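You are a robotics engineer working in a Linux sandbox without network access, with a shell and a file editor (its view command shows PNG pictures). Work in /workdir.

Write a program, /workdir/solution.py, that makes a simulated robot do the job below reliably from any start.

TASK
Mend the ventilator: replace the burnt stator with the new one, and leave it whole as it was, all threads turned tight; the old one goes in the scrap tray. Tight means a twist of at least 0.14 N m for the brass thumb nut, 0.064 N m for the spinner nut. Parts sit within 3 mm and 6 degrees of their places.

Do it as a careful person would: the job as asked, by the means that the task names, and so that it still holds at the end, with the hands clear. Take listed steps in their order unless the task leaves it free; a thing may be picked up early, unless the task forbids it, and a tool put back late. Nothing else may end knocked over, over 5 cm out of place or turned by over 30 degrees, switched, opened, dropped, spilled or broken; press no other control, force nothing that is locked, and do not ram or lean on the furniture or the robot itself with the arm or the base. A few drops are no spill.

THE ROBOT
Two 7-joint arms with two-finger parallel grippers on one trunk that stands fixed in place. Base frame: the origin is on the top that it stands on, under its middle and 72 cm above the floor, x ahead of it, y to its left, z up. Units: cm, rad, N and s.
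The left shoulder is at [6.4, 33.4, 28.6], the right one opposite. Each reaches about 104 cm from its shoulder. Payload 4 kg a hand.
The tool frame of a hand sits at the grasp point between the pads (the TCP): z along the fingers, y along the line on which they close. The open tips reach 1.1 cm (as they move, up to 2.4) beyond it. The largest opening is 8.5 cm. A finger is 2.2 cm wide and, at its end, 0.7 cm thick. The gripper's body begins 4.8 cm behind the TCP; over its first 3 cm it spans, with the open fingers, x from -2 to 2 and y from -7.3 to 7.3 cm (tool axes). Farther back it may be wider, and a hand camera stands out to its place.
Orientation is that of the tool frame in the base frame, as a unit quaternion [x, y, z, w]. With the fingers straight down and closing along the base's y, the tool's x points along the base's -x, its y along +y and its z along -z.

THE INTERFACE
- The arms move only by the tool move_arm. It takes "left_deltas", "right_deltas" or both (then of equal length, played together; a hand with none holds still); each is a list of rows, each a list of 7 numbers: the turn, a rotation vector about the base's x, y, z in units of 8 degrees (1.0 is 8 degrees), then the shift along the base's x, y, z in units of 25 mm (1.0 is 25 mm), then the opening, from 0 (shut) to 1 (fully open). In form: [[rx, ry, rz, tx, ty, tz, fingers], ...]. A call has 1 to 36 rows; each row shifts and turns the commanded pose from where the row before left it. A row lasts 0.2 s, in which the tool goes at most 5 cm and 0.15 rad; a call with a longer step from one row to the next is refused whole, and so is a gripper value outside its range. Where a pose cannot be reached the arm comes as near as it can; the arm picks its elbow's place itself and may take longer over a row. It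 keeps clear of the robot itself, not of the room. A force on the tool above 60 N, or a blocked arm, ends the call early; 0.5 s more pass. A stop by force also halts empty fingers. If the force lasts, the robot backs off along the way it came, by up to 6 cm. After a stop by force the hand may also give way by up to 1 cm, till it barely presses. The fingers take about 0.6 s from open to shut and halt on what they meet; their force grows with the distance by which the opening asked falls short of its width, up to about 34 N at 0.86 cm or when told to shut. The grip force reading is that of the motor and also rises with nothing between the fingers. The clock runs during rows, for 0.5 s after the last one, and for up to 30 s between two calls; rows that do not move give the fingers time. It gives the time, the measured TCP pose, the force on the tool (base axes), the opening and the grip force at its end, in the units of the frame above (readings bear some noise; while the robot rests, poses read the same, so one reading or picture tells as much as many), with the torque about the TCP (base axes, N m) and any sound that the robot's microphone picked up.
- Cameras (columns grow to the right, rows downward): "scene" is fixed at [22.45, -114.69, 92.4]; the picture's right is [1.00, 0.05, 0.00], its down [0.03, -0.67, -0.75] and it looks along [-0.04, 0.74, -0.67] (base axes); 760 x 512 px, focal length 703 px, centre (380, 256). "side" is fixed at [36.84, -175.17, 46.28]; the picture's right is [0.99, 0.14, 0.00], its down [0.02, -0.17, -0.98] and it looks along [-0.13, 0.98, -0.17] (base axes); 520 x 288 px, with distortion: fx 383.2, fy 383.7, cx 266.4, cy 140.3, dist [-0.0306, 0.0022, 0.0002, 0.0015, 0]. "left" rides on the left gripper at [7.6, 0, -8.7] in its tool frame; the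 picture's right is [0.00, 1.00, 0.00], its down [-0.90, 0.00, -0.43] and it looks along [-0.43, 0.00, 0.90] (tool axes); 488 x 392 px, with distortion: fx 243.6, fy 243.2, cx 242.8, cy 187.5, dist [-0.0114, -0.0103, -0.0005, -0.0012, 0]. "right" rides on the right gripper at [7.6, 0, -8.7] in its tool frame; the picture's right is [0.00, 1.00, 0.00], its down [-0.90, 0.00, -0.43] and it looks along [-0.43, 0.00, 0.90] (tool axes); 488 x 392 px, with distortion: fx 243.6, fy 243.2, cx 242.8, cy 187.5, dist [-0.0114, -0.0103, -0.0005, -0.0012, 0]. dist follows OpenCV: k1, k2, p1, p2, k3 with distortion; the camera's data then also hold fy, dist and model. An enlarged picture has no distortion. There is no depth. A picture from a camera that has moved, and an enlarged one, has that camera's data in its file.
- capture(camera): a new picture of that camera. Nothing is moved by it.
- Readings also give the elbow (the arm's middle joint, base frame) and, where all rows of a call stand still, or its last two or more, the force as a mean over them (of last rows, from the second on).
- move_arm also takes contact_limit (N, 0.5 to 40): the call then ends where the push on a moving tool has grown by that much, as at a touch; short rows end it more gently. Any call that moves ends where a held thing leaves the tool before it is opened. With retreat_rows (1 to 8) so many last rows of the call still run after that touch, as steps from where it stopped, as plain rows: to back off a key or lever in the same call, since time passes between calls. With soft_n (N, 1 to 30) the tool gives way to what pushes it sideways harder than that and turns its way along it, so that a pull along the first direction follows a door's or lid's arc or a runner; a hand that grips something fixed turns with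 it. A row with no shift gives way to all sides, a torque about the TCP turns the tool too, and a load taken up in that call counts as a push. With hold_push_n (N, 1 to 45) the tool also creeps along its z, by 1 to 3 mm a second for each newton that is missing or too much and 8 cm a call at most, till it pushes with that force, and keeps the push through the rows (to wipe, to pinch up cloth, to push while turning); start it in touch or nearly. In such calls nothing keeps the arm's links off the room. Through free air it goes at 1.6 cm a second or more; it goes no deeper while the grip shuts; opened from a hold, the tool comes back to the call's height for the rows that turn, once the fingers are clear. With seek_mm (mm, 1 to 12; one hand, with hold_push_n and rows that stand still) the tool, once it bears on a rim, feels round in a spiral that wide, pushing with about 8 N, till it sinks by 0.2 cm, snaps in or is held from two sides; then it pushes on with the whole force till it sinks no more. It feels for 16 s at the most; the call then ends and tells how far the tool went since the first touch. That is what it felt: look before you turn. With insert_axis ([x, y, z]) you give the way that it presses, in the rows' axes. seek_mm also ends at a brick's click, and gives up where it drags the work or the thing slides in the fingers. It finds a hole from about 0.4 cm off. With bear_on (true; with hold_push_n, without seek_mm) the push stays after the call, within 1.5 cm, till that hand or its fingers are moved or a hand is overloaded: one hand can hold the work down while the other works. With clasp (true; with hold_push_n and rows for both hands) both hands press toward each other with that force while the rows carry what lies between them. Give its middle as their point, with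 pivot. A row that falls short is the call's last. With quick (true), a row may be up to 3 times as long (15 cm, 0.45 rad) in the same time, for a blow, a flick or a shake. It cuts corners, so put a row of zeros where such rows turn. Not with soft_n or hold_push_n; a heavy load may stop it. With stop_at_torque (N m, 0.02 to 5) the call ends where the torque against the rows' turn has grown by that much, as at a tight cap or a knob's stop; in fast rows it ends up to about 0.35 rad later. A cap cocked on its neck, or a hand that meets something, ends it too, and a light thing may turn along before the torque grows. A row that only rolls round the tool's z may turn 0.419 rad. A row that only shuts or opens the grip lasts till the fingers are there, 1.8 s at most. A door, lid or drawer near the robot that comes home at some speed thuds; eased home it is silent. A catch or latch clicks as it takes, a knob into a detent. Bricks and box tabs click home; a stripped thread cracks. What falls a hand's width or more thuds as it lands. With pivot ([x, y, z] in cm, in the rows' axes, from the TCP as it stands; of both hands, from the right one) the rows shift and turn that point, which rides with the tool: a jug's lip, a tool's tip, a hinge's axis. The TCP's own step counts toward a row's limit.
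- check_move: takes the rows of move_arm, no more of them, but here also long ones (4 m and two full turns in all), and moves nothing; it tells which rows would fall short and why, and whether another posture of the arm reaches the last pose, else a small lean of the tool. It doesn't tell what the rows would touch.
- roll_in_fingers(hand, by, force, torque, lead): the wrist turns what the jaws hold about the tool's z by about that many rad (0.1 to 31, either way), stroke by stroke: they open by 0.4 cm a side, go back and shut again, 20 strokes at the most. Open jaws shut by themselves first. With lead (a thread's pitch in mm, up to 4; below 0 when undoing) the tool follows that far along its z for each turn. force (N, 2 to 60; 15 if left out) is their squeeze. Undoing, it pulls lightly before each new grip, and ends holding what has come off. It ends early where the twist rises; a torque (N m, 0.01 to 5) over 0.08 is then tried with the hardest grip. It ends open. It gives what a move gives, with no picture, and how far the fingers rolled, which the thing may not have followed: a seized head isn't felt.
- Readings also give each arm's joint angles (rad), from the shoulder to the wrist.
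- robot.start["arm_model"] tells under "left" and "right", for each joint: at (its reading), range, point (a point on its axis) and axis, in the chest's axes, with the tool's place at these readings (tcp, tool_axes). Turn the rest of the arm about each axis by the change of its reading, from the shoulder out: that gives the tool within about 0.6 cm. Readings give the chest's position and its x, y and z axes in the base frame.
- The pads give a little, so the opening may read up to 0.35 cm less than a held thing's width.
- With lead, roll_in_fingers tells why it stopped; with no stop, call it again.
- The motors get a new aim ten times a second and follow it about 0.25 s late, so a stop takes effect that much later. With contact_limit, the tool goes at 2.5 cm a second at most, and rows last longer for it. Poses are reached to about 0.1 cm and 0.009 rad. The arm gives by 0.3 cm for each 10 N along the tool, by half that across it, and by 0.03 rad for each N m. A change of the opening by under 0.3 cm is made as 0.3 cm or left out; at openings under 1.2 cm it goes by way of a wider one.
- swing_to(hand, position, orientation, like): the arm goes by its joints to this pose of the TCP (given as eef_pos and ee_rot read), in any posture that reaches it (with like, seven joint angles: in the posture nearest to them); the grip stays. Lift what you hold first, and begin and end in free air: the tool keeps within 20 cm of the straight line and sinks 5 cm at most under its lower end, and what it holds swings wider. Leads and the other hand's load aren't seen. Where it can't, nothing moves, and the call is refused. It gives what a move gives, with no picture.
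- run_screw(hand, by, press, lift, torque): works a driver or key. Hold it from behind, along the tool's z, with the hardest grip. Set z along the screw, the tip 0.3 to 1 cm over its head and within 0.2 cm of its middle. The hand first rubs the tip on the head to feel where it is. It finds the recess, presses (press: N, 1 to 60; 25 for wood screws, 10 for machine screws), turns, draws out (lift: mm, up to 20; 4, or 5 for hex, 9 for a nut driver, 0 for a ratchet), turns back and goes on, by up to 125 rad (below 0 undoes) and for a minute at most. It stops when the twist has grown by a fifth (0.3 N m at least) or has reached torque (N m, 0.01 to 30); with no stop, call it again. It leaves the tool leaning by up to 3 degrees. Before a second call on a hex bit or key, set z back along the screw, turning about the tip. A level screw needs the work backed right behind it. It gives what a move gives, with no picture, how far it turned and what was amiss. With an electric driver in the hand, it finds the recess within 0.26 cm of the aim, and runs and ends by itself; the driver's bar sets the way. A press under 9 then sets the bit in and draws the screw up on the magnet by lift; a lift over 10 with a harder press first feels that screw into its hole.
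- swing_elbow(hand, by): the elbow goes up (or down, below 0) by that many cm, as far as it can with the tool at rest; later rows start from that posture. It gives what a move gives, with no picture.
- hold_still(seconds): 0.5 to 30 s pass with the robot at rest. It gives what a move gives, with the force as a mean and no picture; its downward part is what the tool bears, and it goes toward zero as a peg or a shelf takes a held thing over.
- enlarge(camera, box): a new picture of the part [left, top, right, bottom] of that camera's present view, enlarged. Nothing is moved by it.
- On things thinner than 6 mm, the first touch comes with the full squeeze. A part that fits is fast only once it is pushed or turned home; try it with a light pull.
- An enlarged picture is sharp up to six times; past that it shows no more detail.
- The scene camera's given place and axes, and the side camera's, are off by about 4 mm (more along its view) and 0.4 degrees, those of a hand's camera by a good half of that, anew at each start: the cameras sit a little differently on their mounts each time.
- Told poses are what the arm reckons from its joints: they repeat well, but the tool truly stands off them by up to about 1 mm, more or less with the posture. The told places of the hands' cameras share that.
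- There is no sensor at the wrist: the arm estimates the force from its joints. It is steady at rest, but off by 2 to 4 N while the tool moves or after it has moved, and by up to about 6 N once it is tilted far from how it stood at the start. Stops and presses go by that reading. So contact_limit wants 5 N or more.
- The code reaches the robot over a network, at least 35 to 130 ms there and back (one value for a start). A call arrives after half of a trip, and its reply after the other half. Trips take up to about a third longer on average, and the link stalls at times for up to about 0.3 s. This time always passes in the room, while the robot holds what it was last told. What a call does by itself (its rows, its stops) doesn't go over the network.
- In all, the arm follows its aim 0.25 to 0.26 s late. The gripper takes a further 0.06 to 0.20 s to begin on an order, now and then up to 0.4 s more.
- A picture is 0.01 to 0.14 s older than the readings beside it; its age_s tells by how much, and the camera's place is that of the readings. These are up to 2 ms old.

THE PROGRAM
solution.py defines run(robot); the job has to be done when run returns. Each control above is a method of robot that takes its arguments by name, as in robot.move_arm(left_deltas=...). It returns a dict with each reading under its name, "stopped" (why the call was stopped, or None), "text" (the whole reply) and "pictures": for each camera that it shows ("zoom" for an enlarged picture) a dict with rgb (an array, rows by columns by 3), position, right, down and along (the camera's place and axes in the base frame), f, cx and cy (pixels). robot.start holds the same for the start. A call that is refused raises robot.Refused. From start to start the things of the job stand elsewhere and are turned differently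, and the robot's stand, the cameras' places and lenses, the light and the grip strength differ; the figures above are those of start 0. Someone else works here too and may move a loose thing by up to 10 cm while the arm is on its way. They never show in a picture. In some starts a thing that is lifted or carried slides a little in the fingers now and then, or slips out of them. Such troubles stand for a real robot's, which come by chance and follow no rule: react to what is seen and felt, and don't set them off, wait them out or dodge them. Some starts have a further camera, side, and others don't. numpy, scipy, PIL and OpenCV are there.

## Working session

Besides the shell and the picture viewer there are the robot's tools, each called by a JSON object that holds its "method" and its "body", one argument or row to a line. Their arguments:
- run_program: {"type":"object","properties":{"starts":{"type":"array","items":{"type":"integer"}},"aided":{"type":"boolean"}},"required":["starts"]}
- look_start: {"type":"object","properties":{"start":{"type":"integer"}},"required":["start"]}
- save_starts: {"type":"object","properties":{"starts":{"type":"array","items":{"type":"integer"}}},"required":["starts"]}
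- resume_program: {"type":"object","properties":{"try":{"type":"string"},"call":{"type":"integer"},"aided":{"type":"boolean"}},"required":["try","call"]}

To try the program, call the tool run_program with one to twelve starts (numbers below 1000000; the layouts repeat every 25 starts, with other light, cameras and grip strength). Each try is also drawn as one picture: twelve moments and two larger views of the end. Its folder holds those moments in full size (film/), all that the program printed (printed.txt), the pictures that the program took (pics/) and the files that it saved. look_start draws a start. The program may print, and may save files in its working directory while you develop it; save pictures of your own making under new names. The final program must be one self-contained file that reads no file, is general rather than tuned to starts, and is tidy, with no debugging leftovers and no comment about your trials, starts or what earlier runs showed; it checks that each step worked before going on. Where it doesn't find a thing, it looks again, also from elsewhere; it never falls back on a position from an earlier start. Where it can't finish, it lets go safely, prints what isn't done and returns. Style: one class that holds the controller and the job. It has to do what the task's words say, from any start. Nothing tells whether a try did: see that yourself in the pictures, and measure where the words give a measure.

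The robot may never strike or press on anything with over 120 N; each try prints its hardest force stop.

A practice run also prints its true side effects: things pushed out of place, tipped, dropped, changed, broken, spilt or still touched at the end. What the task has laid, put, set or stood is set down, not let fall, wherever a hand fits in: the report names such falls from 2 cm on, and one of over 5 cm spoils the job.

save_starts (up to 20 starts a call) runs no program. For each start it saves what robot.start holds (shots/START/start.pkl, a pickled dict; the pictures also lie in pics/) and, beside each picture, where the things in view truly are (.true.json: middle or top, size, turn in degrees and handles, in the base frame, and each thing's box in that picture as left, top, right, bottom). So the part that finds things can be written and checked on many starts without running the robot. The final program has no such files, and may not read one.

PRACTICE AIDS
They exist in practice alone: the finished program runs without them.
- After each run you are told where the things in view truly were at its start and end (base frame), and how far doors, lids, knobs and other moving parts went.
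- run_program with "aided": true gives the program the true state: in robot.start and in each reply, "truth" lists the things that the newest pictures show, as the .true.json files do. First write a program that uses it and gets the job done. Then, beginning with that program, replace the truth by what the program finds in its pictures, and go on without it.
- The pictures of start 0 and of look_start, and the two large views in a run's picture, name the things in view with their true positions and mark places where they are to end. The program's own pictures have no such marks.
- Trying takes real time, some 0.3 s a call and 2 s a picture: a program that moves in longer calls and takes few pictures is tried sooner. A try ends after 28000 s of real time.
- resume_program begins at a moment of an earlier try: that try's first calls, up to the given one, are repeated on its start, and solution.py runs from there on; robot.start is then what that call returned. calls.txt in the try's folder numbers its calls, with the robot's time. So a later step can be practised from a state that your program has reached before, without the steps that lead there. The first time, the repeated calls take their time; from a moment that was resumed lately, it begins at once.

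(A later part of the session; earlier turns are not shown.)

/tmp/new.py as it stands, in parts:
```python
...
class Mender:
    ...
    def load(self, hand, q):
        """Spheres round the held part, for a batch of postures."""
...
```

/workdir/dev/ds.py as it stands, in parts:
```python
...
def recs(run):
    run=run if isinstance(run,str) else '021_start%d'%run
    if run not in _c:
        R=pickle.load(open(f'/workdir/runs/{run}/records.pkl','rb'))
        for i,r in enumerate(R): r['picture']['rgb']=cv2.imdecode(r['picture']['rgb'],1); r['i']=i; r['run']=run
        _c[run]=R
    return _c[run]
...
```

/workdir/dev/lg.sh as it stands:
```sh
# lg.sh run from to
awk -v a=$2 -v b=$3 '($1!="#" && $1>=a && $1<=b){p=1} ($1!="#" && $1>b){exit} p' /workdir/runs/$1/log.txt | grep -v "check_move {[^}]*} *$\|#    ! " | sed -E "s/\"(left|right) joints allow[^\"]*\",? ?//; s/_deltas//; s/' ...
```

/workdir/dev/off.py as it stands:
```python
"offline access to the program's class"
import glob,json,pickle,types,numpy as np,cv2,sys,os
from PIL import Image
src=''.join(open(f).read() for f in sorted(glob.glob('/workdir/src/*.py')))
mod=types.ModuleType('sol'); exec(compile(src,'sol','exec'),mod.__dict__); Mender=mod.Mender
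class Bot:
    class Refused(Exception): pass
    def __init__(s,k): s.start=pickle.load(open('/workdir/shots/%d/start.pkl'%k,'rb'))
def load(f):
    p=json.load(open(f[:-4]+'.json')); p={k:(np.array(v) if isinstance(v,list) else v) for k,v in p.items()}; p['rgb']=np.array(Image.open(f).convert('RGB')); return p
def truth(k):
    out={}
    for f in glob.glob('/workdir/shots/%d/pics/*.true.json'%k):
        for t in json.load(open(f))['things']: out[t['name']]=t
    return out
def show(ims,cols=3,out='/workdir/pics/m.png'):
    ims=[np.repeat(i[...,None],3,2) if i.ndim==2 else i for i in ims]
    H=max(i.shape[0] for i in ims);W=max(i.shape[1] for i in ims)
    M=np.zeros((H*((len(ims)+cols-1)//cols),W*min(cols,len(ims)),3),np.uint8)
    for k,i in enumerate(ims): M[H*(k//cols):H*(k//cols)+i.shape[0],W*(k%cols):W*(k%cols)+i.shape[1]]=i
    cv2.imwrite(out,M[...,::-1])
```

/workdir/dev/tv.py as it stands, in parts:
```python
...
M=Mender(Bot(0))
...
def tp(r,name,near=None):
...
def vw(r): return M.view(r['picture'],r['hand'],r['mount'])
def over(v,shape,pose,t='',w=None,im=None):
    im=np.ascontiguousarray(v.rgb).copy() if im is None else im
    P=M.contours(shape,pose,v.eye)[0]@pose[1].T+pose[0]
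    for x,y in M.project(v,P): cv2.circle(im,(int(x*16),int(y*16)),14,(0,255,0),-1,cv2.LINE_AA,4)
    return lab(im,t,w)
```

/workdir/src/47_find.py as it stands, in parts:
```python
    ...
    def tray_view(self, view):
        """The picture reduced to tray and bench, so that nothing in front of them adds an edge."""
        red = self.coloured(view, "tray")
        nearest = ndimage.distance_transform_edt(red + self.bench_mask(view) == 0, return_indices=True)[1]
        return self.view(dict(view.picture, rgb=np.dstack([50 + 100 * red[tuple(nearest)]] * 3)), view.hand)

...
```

```bash
cd /workdir/dev; cat fake.py; cat allfake.sh; cat ds.py tv.py b2.py; ls ../runs
```

```text
"kinematic stand-in for checking plans and logic offline"
import sys,time,traceback
sys.path.insert(0,'/workdir/dev')
from off import *
from scipy.spatial.transform import Rotation
class Fake(Bot):
    def bind(s,m):
        s.m=m; s.t=0; s.calls=0; s.st={h:dict(q=m.joints(h),pose=m.pose(h),gap=8.5) for h in m.HANDS}; s.tight=set(); s.low=9; s.swings=0; s.short=0; s.elbows=0
    def reply(s,stopped=None,text=''):
        s.calls+=1; r=dict(stopped=stopped,text=text,time=s.t)
        for h,a in s.st.items():
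            r[h+'_eef_pos']=a['pose'][0].copy(); r[h+'_ee_rot']=Rotation.from_matrix(a['pose'][1]).as_quat(); r[h+'_joint angles']=a['q']; r[h+'_finger_gap']=a['gap']; r[h+'_force']=[0,0,0]; r[h+'_wrist_torque']=[0,0,0]
        return r
    def between(s,h):
        m=s.m; a=m.arm[h]
        if a.held: return a.held.name
        p=s.st[h]['pose'][0]
        for n,(pl,t) in m.things.items():
            if m.kind(n) in m.PARTS and 'room' not in n and np.linalg.norm((p-pl)[:2])<(2.5 if 'stator' in n else 1.7) and 0.3<p[2]-pl[2]-m.part(n).floor<3 and (n not in m.built or m.kind(n)=='nut' or not any(m.things[o][0][2]>pl[2] for o in m.built)): return n
    def move_arm(s,left_deltas=None,right_deltas=None,contact_limit=None,**k):
        m=s.m; h='left' if left_deltas else 'right'; a=s.st[h]; rows=left_deltas or right_deltas; assert len(rows)<=36
        s.t+=0.6
        for r in rows:
            r=np.array(r); tw=np.radians(r[:3]*8); sh=r[3:6]*2.5
            p,R=a['pose']; roll=np.linalg.norm(np.cross(tw,R[:,2]))<1e-3
            assert np.linalg.norm(sh)<=5 and np.linalg.norm(tw)<=(0.419 if roll else 0.15),(r,)
            new=(p+sh,Rotation.from_rotvec(tw).as_matrix()@R); s.t+=0.2
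            q,ok=m.solve(h,new[0][None],new[1][None],a['q'][None])
            if not ok[0]: print('   OUT OF REACH',h,new[0].round(1)); return s.reply(None,'out of reach')
            n=s.between(h); held=m.arm[h].held
            if contact_limit and held:
                pl=m.compose(new,held.pose)[0]; floor=0.0
                if np.linalg.norm((pl-m.seats[n][0])[:2])<0.5: floor=m.entry(n)[2]
                elif np.linalg.norm((pl-m.things['tray'][0])[:2])<3: floor=0.4
                if pl[2]<floor and sh[2]<0:
                    a['pose']=(new[0]+[0,0,floor-pl[2]],new[1]); a['q']=q[0]; return s.reply('force changed')
            if contact_limit and not held and n in s.tight and sh[2]>0 and a['gap']<m.part(n).width+0.1: return s.reply('force changed')
            a['pose'],a['q']=new,q[0]; g=r[6]*8.5
            if n and g<m.part(n).width and a['gap']>=m.part(n).width-0.1: g=m.part(n).width-0.05
            a['gap']=g
        return s.reply()
    def check_move(s,left_deltas=None,right_deltas=None):
        h='left' if left_deltas else 'right'; a=s.st[h]; rows=left_deltas or right_deltas; assert len(rows)<=36
        q=a['q']; pose=a['pose']; s.calls+=1
        for r in rows:
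            r=np.array(r); end=(pose[0]+r[3:6]*2.5,Rotation.from_rotvec(np.radians(r[:3]*8)).as_matrix()@pose[1])
            for p,R in s.m.between(pose,end):
                (q,),(ok,)=s.m.solve(h,p[None],R[None],q[None])
                if not ok: s.short+=1; return dict(text='would fall short')
            pose=end
        return dict(text='every row is in reach')
    def hold_still(s,seconds): s.t+=seconds; return s.reply()
    def roll_in_fingers(s,hand,**k): s.tight.add(s.between(hand)); s.t+=12; return s.reply('the twist rose to the torque asked for')
    def swing_elbow(s,hand,by):
        a=s.st[hand]; q=a['q'].copy(); s.elbows+=1
        def el(q): return s.m.chain(hand,q[None])[2][0,3,2]
        for f in range(80):
            pl,tu,po,ax=s.m.chain(hand,q[None]); J=np.concatenate([np.cross(ax,pl[:,None]-po),30*ax],2)[0]
            nv=np.linalg.svd(J.T)[2][-1]; best=q
            for sg in (1,-1):
                qq,ok=s.m.solve(hand,a['pose'][0][None],a['pose'][1][None],(q+sg*0.05*nv)[None])
                if ok[0] and el(qq[0])>el(best)+0.01: best=qq[0]
            if best is q: break
            q=best
        a['q']=q; s.t+=3; return s.reply()
    def swing_to(s,hand,position,orientation,like):
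        s.st[hand].update(q=np.array(like),pose=(np.array(position),Rotation.from_quat(orientation).as_matrix())); s.t+=5; s.swings+=1; return s.reply()
class Dry(Mender):
    verbose=False
    def snap(s,h): return types.SimpleNamespace(picture=None,hand=h)
    def view(s,*a): return types.SimpleNamespace(picture=None,hand=a[1])
    def tints(s,v): return np.zeros((3,2,2))
    def bench_mask(s,v): return np.zeros((2,2))
    def calibrate(s,h,v): print('  calib views',h,len(v),end=';'); return 99
    def fan(s): return np.array(s.T['burnt stator']['centre'])*[1,1,0]
    def blobs(s,v,n,height=0): return [(1,s.fan().tolist())]
    def fit(s,views,shape,pose,*a): return pose,0.9
    def blade_yaw(s,v,p,near): return near
    def sight(s,v,n):
        if n=='tray': s.things[n]=(s.fan()+[1.5,29,0],np.eye(3))
        elif n not in s.things: t=s.T[n]; s.things[n]=(np.array(t['centre'])*[1,1,0],s.spin(t['yaw']))
        return True
    def chart(s,v):
        c=s.things['base'][0]; X,Y=s.cells[...,0],s.cells[...,1]; s.columns=np.zeros((0,4)); s.bounds=np.array([max(-85,c[1]-65)-25,min(85,c[1]+65)+25]); s.front=c[0]+14
        s.bare=(X<c[0]+14)&((X>-9)|(np.abs(Y-c[1])>24))&(np.abs(Y-c[1])<65)&(s.distances(s.cells.reshape(-1,3)).reshape(X.shape)>1)
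        s.columns=np.array([(x,y,1.8,h) for x,h in((-11,6),(-14,14),(-18,25)) for y in np.arange(c[1]-22,c[1]+22,2.5)])
    def inspect(s,h,n,pose=None): return True
    def inspect_held(s,h): return True
    def inspect_seat(s,h,n): return True
    def travel(s,h,goal,gap=None):
        try: return super().travel(h,goal,gap)
        except s.Blocked:
            s.takes.append('BLK8')
            if s.verbose:
                w=s.now[h+'_finger_gap'] if s.arm[h].held or gap is None else gap
                q,ok=s.postures(h,goal[0][None],goal[1][None])
                print('\n  NOWAY',h,s.arm[h].aim[0].round(1),round(s.hand_yaw(h)),'->',goal[0].round(1),round(s.yaw(goal)+180),s.joints(h).round(2),q.round(2),ok)
                if ok[0]: print(s.clearance(h,s.waypoints(h,goal),w).round(1))
                (c,r),(l,t)=s.body(h,q,w); rb=np.vstack([s.MAST,s.spheres(s.other(h))]); co=s.obstacles()
                print('\n    goal: cols',s.above(c,r,co),'robot',s.apart(c,r,rb),'links',s.apart(l,t,rb),'mast',s.apart(l,t,s.MAST),'other q',s.joints(s.other(h)).round(2))
                if s.arm[h].held: print('     load',s.above(*s.load(h,q),co),s.apart(*s.load(h,q),rb))
            raise
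    def stroke(s,n):
        k=super().stroke(n)
        if k.lean or np.ptp(k.rolls)<90: s.takes.append('8stroke(%d,%d,%d)'%(k.yaw,k.lean,np.ptp(k.rolls)))
        return k
    def take(s,n,h,lean,yaw):
        if s.verbose: print('\n  take',n,h,lean,round(yaw),s.things[n][0].round(1),end='')
        s.takes.append('%s:%s%s'%(n[:3]+n[-2:],h[0],lean or '')); return super().take(n,h,lean,yaw)
if __name__=='__main__':
    Dry.verbose='-v' in sys.argv
    for k in [int(a) for a in sys.argv[1:] if a!='-v']:
        t0=time.time(); b=Fake(k); m=Dry(b); b.bind(m); m.T=truth(k); m.takes=[]
        print(k,m.T['burnt stator']['centre'][:2],m.T.get('new stator',{}).get('centre'),end='')
        try: m.mend(); res='ok'
        except Exception as e:
            res='FAIL '+repr(e)
            if not isinstance(e,(RuntimeError,m.Blocked)) or Dry.verbose: traceback.print_exc()
        print(' ->',res,'t',round(b.t),'calls',b.calls,'swings',b.swings,'short',b.short,'elbows',b.elbows,'cpu',round(time.time()-t0),'takes',len(m.takes),' '.join(t for t in m.takes if 'or:' in t or '8' in t),flush=True)
cd /workdir; (OMP_NUM_THREADS=1 python3 dev/fake.py $(seq 0 12) > /tmp/a.txt 2>&1 & OMP_NUM_THREADS=1 python3 dev/fake.py $(seq 13 24) > /tmp/b.txt 2>&1; wait); cat /tmp/a.txt /tmp/b.txt | sed 's/  calib views//g' | cut -c1-230
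"the recorded pictures"
import pickle,cv2,numpy as np,glob
from off import *
_c={}
def recs(run):
    run=run if isinstance(run,str) else '021_start%d'%run
    if run not in _c:
        R=pickle.load(open(f'/workdir/runs/{run}/records.pkl','rb'))
        for i,r in enumerate(R): r['picture']['rgb']=cv2.imdecode(r['picture']['rgb'],1); r['i']=i; r['run']=run
        _c[run]=R
    return _c[run]
def lab(im,t,w=None):
    im=np.ascontiguousarray(im).copy()
    if w: im=cv2.resize(im,(w,int(im.shape[0]*w/im.shape[1])),interpolation=cv2.INTER_AREA)
    cv2.putText(im,t,(3,12),0,0.42,(255,0,255),1); return im
def sheet(run,idx,cols=5,w=380):
    R=recs(run); show([lab(R[i]['picture']['rgb'],'%d %s %s'%(i,R[i]['fn'],R[i]['name']),w) for i in idx],cols)
from ds import *
import time
from scipy.spatial.transform import Rotation
M=Mender(Bot(0))
NAMES={'spinner':'spinner nut','impeller':'fan impeller','collar':'dust collar','nut':'brass thumb nut','shell':'front motor shell','tray':'scrap tray','rotor':'cage rotor','rear':'rear motor shell'}
def tp(r,name,near=None):
    k=M.kind(name); out=[]
    for t in r['truth']:
        if t['name']!=NAMES.get(k,name): continue
        yaw=t['yaw']-90; c=np.array(t.get('centre',t.get('top')),float); c[2]=t['foot_top_z'][0] if 'foot_top_z' in t else 0
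        if k=='impeller': c=c-M.spin(yaw)@[0.42,0.5,0]
        out.append((c,M.spin(yaw)))
    if near is not None: out.sort(key=lambda o:np.linalg.norm(o[0]-near))
    return out[0] if out else None
def vw(r): return M.view(r['picture'],r['hand'],r['mount'])
def over(v,shape,pose,t='',w=None,im=None):
    im=np.ascontiguousarray(v.rgb).copy() if im is None else im
    P=M.contours(shape,pose,v.eye)[0]@pose[1].T+pose[0]
    for x,y in M.project(v,P): cv2.circle(im,(int(x*16),int(y*16)),14,(0,255,0),-1,cv2.LINE_AA,4)
    return lab(im,t,w)
from fake import *
import pickle,re
def replica(run,k,worker):
    b=Fake(k); m=Mender(b); b.bind(m)
    C=pickle.load(open(f'/workdir/runs/{run}/chart.pkl','rb'))
    for a in C: setattr(m,a,C[a])
    m.worker,m.helper=worker,m.other(worker)
    L=open(f'/workdir/runs/{run}/log.txt').read().split('\n')
    for h in m.HANDS:
        l=[l for l in L if h in l[:60] and ' p[' in l][-1]; q=np.array(eval(re.search(r' q(\[.*?\])',l)[1])); gap=float(re.search(r'gap([\d.]+)',l)[1])
        p,R=m.chain(h,q[None])[:2]; pose=(np.array(eval(re.search(r' p(\[.*?\])',l)[1])),R[0])
        b.st[h].update(q=q,pose=pose,gap=gap); m.arm[h].aim=pose; m.arm[h].gap=gap
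    m.now=b.reply(); return m,b
if __name__=='__main__':
    m,b=replica('022_start28',3,'right')
    for gap in (8.5,3.5,0):
        n=m.waypoints('right',m.arm['right'].home); print(gap,m.clearance('right',n,gap).round(1),len(m.route('right',m.arm['right'].home,gap,[])))
    print(m.chain('right',n)[0].round(0))
002_start1
004_start8
005_start8
006_start8
007_start8
008_start8
009_start8
010_start8
011_start8
012_start8
013_start8
014_start8
015_start0
015_start17
015_start2
015_start3
015_start4
015_start9
016_start8
017_start8
018_start8
019_start8
020_start3
021_start0
021_start1
021_start3
021_start9
022_start26
022_start28
022_start34
022_start42
023_start25
023_start27
023_start28
023_start29
023_start31
023_start32
023_start33
023_start44
```

```bash
cd /workdir; for r in 021_start3 023_start28 023_start27; do echo == $r; grep -n "left the tool" runs/$r/log.txt | head -3 | cut -c1-60; n=$(grep "left the tool" runs/$r/log.txt | grep -v '^#' | head -1 | cut -d' ' -f1); sh dev/lg.sh $r $((n-5)) $((n+3)) 260; done; python3 -c "
import json;print(json.dumps(json.load(open('shots/0/pics/000_scene.true.json')))[:1500])" 2>/dev/null || ls shots/0 shots/0/pics
```

```text
== 021_start3
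769:447 846.1 move_arm {'left_deltas': 8} p[10.17, 16.45, 13
770:#    ! move_arm ["left joints allow a turn about the too
442 840.1 move_arm {left: 1} p[-0.46,17.63,3.25] yaw136 F[-0.7,-1.4,3.3] T[-0.06,-0.47,-0.44] gap8.53 q[0.94,0.93,-0.43,2.26,-0.1,0.72,2.67] 
443 841.3 move_arm {left: 1} p[-0.46,17.61,3.25] yaw136 F[-1.1,-2.2,2.9] T[-0.15,-0.49,-0.41] gap7.39 q[0.94,0.93,-0.43,2.26,-0.1,0.72,2.67] 
444 842.7 move_arm {left: 4} p[-0.52,17.66,7.27] yaw136 F[-0.2,-1.5,-5.1] T[0.18,-0.2,-0.55] gap7.39 q[0.91,0.82,-0.48,2.26,-0.12,0.83,2.64] 
# insert left 181.0
445 844.1 swing_elbow {hand: left,by: 25.0} p[-0.52,17.67,7.2] yaw136 F[0.2,-0.1,-4.8] T[0.01,-0.13,-0.34] gap7.39 q[1.1,0.76,-0.22,2.27,-0.32,0.87,2.9] [left hand out of reach,approached as far as the arm can: row 1]
447 846.1 move_arm {left: 8} p[10.17,16.45,13.45] yaw155 F[-1.1,1.1,1.0] T[-0.16,-0.36,-0.25] gap6.24 q[0.54,0.62,-0.35,2.15,-0.17,1.14,2.81] [stopped in row 7 (left hand): the held thing left the tool; the commanded pose is now the measured one]
# recover new stator
448 847.5 move_arm {left: 4} p[10.16,16.51,18.47] yaw155 F[-1.3,-2.6,-0.2] T[0.43,-0.28,-0.7] gap6.24 q[0.51,0.49,-0.38,2.11,-0.19,1.31,2.79] [heard: thud]
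# search new stator
449 849.0 swing_elbow {hand: left,by: 25.0} p[10.16,16.48,18.43] yaw155 F[-1.2,-2.7,0.8] T[0.34,-0.47,-0.73] gap6.24 q[0.76,0.46,-0.05,2.12,-0.27,1.34,2.95] [left hand out of reach,approached as far as the arm can: row 1]
== 023_start28
327:293 524.1 move_arm {'right_deltas': 5} p[22.18, 21.97, 1
328:#    ! move_arm ['stopped in row 5 (right hand): the hel
332:295 524.9 move_arm {'right_deltas': 4} p[22.14, 21.98, 1
288 517.8 move_arm {right: 14,contact_limit: 9} p[22.19,22.05,11.18] yaw135 F[2.3,-0.6,-1.5] T[0.19,0.25,-0.07] gap3.65 q[1.23,0.8,-0.1,1.29,0.08,1.05,1.01] 
289 518.6 move_arm {right: 1} p[22.13,21.94,11.22] yaw135 F[2.0,-0.5,-0.4] T[0.19,0.23,-0.06] gap3.65 q[1.23,0.8,-0.1,1.3,0.08,1.04,1.01] 
290 519.4 move_arm {right: 1} p[22.19,21.95,11.08] yaw135 F[2.2,-0.6,-0.5] T[0.14,0.23,-0.02] gap3.65 q[1.23,0.8,-0.1,1.3,0.08,1.04,1.01] 
291 520.6 move_arm {right: 1} p[22.21,21.97,11.09] yaw135 F[2.5,-0.2,-0.7] T[0.09,0.29,-0.04] gap2.12 q[1.23,0.8,-0.1,1.3,0.08,1.04,1.01] 
292 522.0 move_arm {right: 4} p[22.17,21.97,12.23] yaw135 F[0.2,0.6,-2.0] T[-0.2,-0.09,-0.16] gap2.12 q[1.23,0.79,-0.1,1.28,0.08,1.07,1.01] 
293 524.1 move_arm {right: 5} p[22.18,21.97,18.37] yaw135 F[1.2,0.1,-2.3] T[0.03,0.31,-0.1] gap1.05 q[1.22,0.73,-0.12,1.2,0.08,1.22,1.02] [stopped in row 5 (right hand): the held thing left the tool; the commanded pose is now the measured one]
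294 524.1 capture {camera: scene} [taken]
# SLIP first nut [rear moto [19.2,24.9,5.0] y90 t0,new stato [1.8,12.5,2.2] y166 t0,cage roto [19.2,24.9,7.6] y131 t0,front mot [19.2,24.9,7.0] y90 t0,fan impel [27.1,4.1,1.7] y115 t0,dust coll [18.1,14.0,0.7] y89 t0,brass thu [22.2,22.0,8.9] y-82 t0,brass thu
# recover first nut
295 524.9 move_arm {right: 4} p[22.14,21.98,19.37] yaw135 F[0.0,1.4,0.1] T[-0.12,0.05,0.0] gap1.05 q[1.22,0.72,-0.12,1.18,0.08,1.25,1.02] [stopped in row 1 (right hand): the held thing left the tool; the commanded pose is now the measured one]
# search first nut
== 023_start27
470:415 744.5 move_arm {'right_deltas': 20} p[20.98, -15.07,
471:#    ! move_arm ['stopped in row 8 (right hand): the hel
410 737.9 move_arm {right: 12,contact_limit: 9} p[21.17,-15.02,5.22] yaw181 F[2.2,-0.4,1.8] T[0.2,-0.54,-0.37] gap8.48 q[0.2,1.06,-0.31,1.78,-0.16,1.29,2.78] 
411 738.7 move_arm {right: 1} p[21.06,-15.0,5.24] yaw181 F[2.3,-0.5,1.7] T[0.24,-0.43,-0.35] gap8.48 q[0.2,1.06,-0.31,1.79,-0.16,1.29,2.78] 
412 739.5 move_arm {right: 1} p[20.97,-14.96,5.14] yaw181 F[2.8,-0.5,1.3] T[0.3,-0.33,-0.36] gap8.48 q[0.21,1.06,-0.31,1.79,-0.16,1.28,2.78] 
413 740.2 move_arm {right: 1} p[20.98,-14.96,5.15] yaw181 F[2.7,-0.6,1.4] T[0.29,-0.35,-0.34] gap8.48 q[0.2,1.06,-0.31,1.79,-0.16,1.28,2.78] 
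414 742.1 move_arm {right: 1} p[20.97,-14.98,5.24] yaw181 F[2.0,-1.3,0.5] T[0.25,-0.21,-0.27] gap7.40 q[0.2,1.06,-0.31,1.79,-0.16,1.29,2.78] 
415 744.5 move_arm {right: 20} p[20.98,-15.07,7.66] yaw181 F[2.6,-1.3,1.4] T[0.16,-0.41,-0.45] gap6.24 q[0.19,1.01,-0.33,1.81,-0.16,1.32,2.76] [stopped in row 8 (right hand): the held thing left the tool; the commanded pose is now the measured one]
416 744.5 capture {camera: scene} [taken]
# SLIP burnt stator [rear moto [19.2,-15.0,5.0] y91 t0,new stato [17.6,-30.2,2.2] y-14 t0,cage roto [19.2,-15.0,7.6] y130 t0,front mot [0.0,-16.2,1.8] y90 t0,fan impel [27.1,52.0,1.7] y112 t0,dust coll [16.6,-2.7,0.7] y89 t0,brass thu [9.1,-19.2,0.9] y-70 t0,b
# recover burnt stator
417 745.9 move_arm {right: 4} p[20.94,-15.1,12.67] yaw181 F[2.0,-0.2,0.0] T[0.19,-0.22,-0.28] gap6.20 q[0.17,0.9,-0.37,1.82,-0.18,1.41,2.73] 
# search burnt stator
418 747.0 swing_elbow {hand: right,by: 25.0} p[20.94,-15.1,12.62] yaw181 F[1.1,1.2,0.6] T[0.11,-0.5,-0.14] gap6.20 q[0.25,0.88,-0.24,1.82,-0.24,1.43,2.82] [right hand out of reach,approached as far as the arm can: row 1]
{"time_s": 0.0, "things": [{"name": "rear motor shell", "centre": [19.2, -25.0, 5.0], "size": [7.4, 7.4, 7.6], "yaw": 90.0, "tilt": 0, "foot_top_z": [1.2, 8.8], "box": [377, 311, 412, 316]}, {"name": "new stator", "centre": [6.7, -45.2, 2.2], "size": [7.4, 7.4, 4.3], "yaw": 171.0, "tilt": 0, "foot_top_z": [0.0, 4.3], "box": [280, 365, 336, 415]}, {"name": "front motor shell", "centre": [19.2, -25.0, 7.0], "size": [7.4, 7.4, 3.6], "yaw": 90.0, "tilt": 0, "foot_top_z": [5.2, 8.8], "box": [373, 273, 413, 305]}, {"name": "fan impeller", "centre": [19.6, -24.5, 12.1], "size": [17.9, 18.0, 3.4], "yaw": 90.0, "tilt": 0, "foot_top_z": [10.4, 13.8], "box": [341, 227, 447, 294]}, {"name": "dust collar",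 "centre": [19.2, -25.0, 9.5], "size": [2.1, 2.1, 1.4], "yaw": 90.0, "tilt": 0, "foot_top_z": [8.8, 10.2], "box": [386, 274, 398, 278]}, {"name": "brass thumb nut", "centre": [22.1, -27.9, 8.3], "size": [2.2, 2.2, 1.8], "yaw": 90.0, "tilt": 0, "foot_top_z": [7.4, 9.2], "box": [402, 282, 413, 295]}, {"name": "brass thumb nut", "centre": [16.3, -22.1, 8.3], "size": [2.2, 2.2, 1.8], "yaw": 90.0, "tilt": 0, "foot_top_z": [7.4, 9.2], "box": [370, 257, 380, 265]}, {"name": "spinner nut", "centre": [19.2, -25.0, 15.0], "size": [3.2, 3.2, 2.3], "yaw": 90.0, "tilt": 0, "foot_top_z": [13.8, 16.1], "box": [383, 239, 402, 258]}, {"name": "burnt stator", "centre": [19.2, -25.0, 4.3], "size": [7.4, 7.4, 4.3], "yaw": 90.0, "tilt": 0, "foot_top_z": [2.2, 6.5], "box": [370, 294, 413, 312]}, {"name": "scr
```

```bash
cd /workdir; grep -h "key" runs/023_start25/printed.txt runs/023_start29/printed.txt | cut -c1-140 | head -30; grep -h "tray" runs/023_start*/printed.txt | grep "inspect\|try" | cut -c1-120
```

```text
[786 1461s] key -40 [83.0, 103.0, -124.0] [0.16, 0.02, 0.07]
[789 1463s] key -32 [91.0, 111.0, -116.0] [0.32, -0.07, 0.14] [0.9, -1.8, -2.0]
[792 1465s] key -24 [99.0, 118.0, -108.0] [0.24, -0.15, 0.09] [0.9, -1.7, -1.9]
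[795 1467s] key -16 [107.0, 123.0, -100.0] [0.4, -0.18, -0.07] [0.9, -1.8, -1.9]
[798 1469s] key -8 [115.0, 123.0, -92.0] [0.35, -0.23, -0.01] [0.8, -1.7, -1.9]
[801 1471s] key 0 [123.0, 123.0, -84.0] [0.32, -0.17, 0.0] [0.8, -1.9, -2.0]
[809 1483s] key end [120.0, 114.0, -88.0]
[771 1432s] key -40 [81.0, 101.0, -48.0] [0.38, -0.02, -0.03]
[775 1434s] key -32 [None, 109.0, -40.0] [0.36, -0.02, -0.23] [1.0, 1.2, -1.2]
[779 1436s] key -24 [None, 117.0, -32.0] [0.06, 0.02, -0.21] [1.2, 1.2, -1.2]
[783 1438s] key -16 [None, 125.0, -24.0] [0.32, 0.0, -0.12] [1.1, 1.2, -1.0]
[787 1440s] key -8 [None, 131.0, -16.0] [0.07, -0.21, -0.11] [1.1, 1.1, -1.1]
[791 1442s] key 0 [None, 132.0, -8.0] [0.31, -0.01, -0.15] [1.3, 1.0, -1.4]
[794 1444s] key 8 [129.0, 132.0, 0.0] [0.37, 0.03, -0.19] [1.2, 1.2, -1.3]
[797 1446s] key 16 [137.0, 132.0, 8.0] [0.38, 0.01, -0.2] [1.1, 1.2, -1.2]
[805 1459s] key end [131.0, 125.0, 3.0]
[21 31s]    try tray True 0.42 [21.13, 4.75, 0.0] err [0.43, 0.75, 0.0] -0.4 tilt None  rec 3
[402 752s]    inspect tray True 0.3 [21.01, 3.99, 0.0] err [0.31, -0.01, 0.0] -0.9 tilt None  rec 48
[17 24s]    try tray True 0.32 [20.38, 15.11, 0.0] err [-0.32, 1.11, 0.0] -0.1 tilt None  rec 2
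[461 809s]    inspect tray True 0.26 [20.68, 14.17, 0.0] err [-0.02, 0.17, 0.0] 1.7 tilt None  rec 52
[16 26s]    try tray True 0.85 [20.62, 54.13, 0.0] err [-0.08, 0.13, 0.0] 0.3 tilt None  rec 1
[17 27s]    try tray True 0.27 [15.76, 20.41, 0.0] err [0.06, 1.41, 0.0] 0.2 tilt None  rec 1
[421 776s]    inspect tray True 0.26 [16.03, 18.91, 0.0] err [0.33, -0.09, 0.0] -1.1 tilt None  rec 46
[16 24s]    try tray True 0.86 [20.69, 54.08, 0.0] err [-0.01, 0.08, 0.0] 0.0 tilt None  rec 1
[404 767s]    inspect tray True 0.29 [20.69, 54.02, 0.0] err [-0.01, 0.02, 0.0] -0.5 tilt None  rec 46
[14 21s]    try tray True 0.33 [16.04, 19.84, 0.0] err [0.34, 0.84, 0.0] -0.3 tilt None  rec 1
[440 778s]    inspect tray True 0.28 [15.86, 19.08, 0.0] err [0.16, 0.08, 0.0] -0.3 tilt None  rec 52
[15 22s]    try tray False 0.24 [15.5, 21.75, 0.0] err [-0.2, 2.75, 0.0] 0.0 tilt None  rec 1
[21 27s]    try tray True 0.4 [15.5, 19.64, 0.0] err [-0.2, 0.64, 0.0] -0.1 tilt None  rec 3
[417 747s]    inspect tray True 0.29 [15.75, 18.94, 0.0] err [0.05, -0.06, 0.0] -0.2 tilt None  rec 47
[14 23s]    try tray True 0.69 [20.8, 53.61, 0.0] err [0.1, -0.39, 0.0] -0.2 tilt None  rec 1
[404 787s]    inspect tray True 0.31 [20.78, 54.01, 0.0] err [0.08, 0.01, 0.0] -0.1 tilt None  rec 46
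```

```bash
cd /workdir/dev; cat off.py; cat > t13.py <<'E'
from tv import *
ims=[]
for run,i in (('023_start25',3),('023_start25',48),('023_start29',1),('023_start29',46),('023_start33',1),('023_start27',52)):
    r=recs(run)[i]; v=vw(r); M.arm[r['hand']].tint=r['tint']
    t=tp(r,'tray'); t=(t[0]*[1,1,0],t[1])
    ims+= [over(v,'tray',t,run+' %d'%i,400),over(M.tray_view(v),'tray',t,'',400)]
show(ims,4)
E
python3 t13.py
```

```text
"offline access to the program's class"
import glob,json,pickle,types,numpy as np,cv2,sys,os
from PIL import Image
src=''.join(open(f).read() for f in sorted(glob.glob('/workdir/src/*.py')))
mod=types.ModuleType('sol'); exec(compile(src,'sol','exec'),mod.__dict__); Mender=mod.Mender
class Bot:
    class Refused(Exception): pass
    def __init__(s,k): s.start=pickle.load(open('/workdir/shots/%d/start.pkl'%k,'rb'))
def load(f):
    p=json.load(open(f[:-4]+'.json')); p={k:(np.array(v) if isinstance(v,list) else v) for k,v in p.items()}; p['rgb']=np.array(Image.open(f).convert('RGB')); return p
def truth(k):
    out={}
    for f in glob.glob('/workdir/shots/%d/pics/*.true.json'%k):
        for t in json.load(open(f))['things']: out[t['name']]=t
    return out
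def show(ims,cols=3,out='/workdir/pics/m.png'):
    ims=[np.repeat(i[...,None],3,2) if i.ndim==2 else i for i in ims]
    H=max(i.shape[0] for i in ims);W=max(i.shape[1] for i in ims)
    M=np.zeros((H*((len(ims)+cols-1)//cols),W*min(cols,len(ims)),3),np.uint8)
    for k,i in enumerate(ims): M[H*(k//cols):H*(k//cols)+i.shape[0],W*(k%cols):W*(k%cols)+i.shape[1]]=i
    cv2.imwrite(out,M[...,::-1])
```

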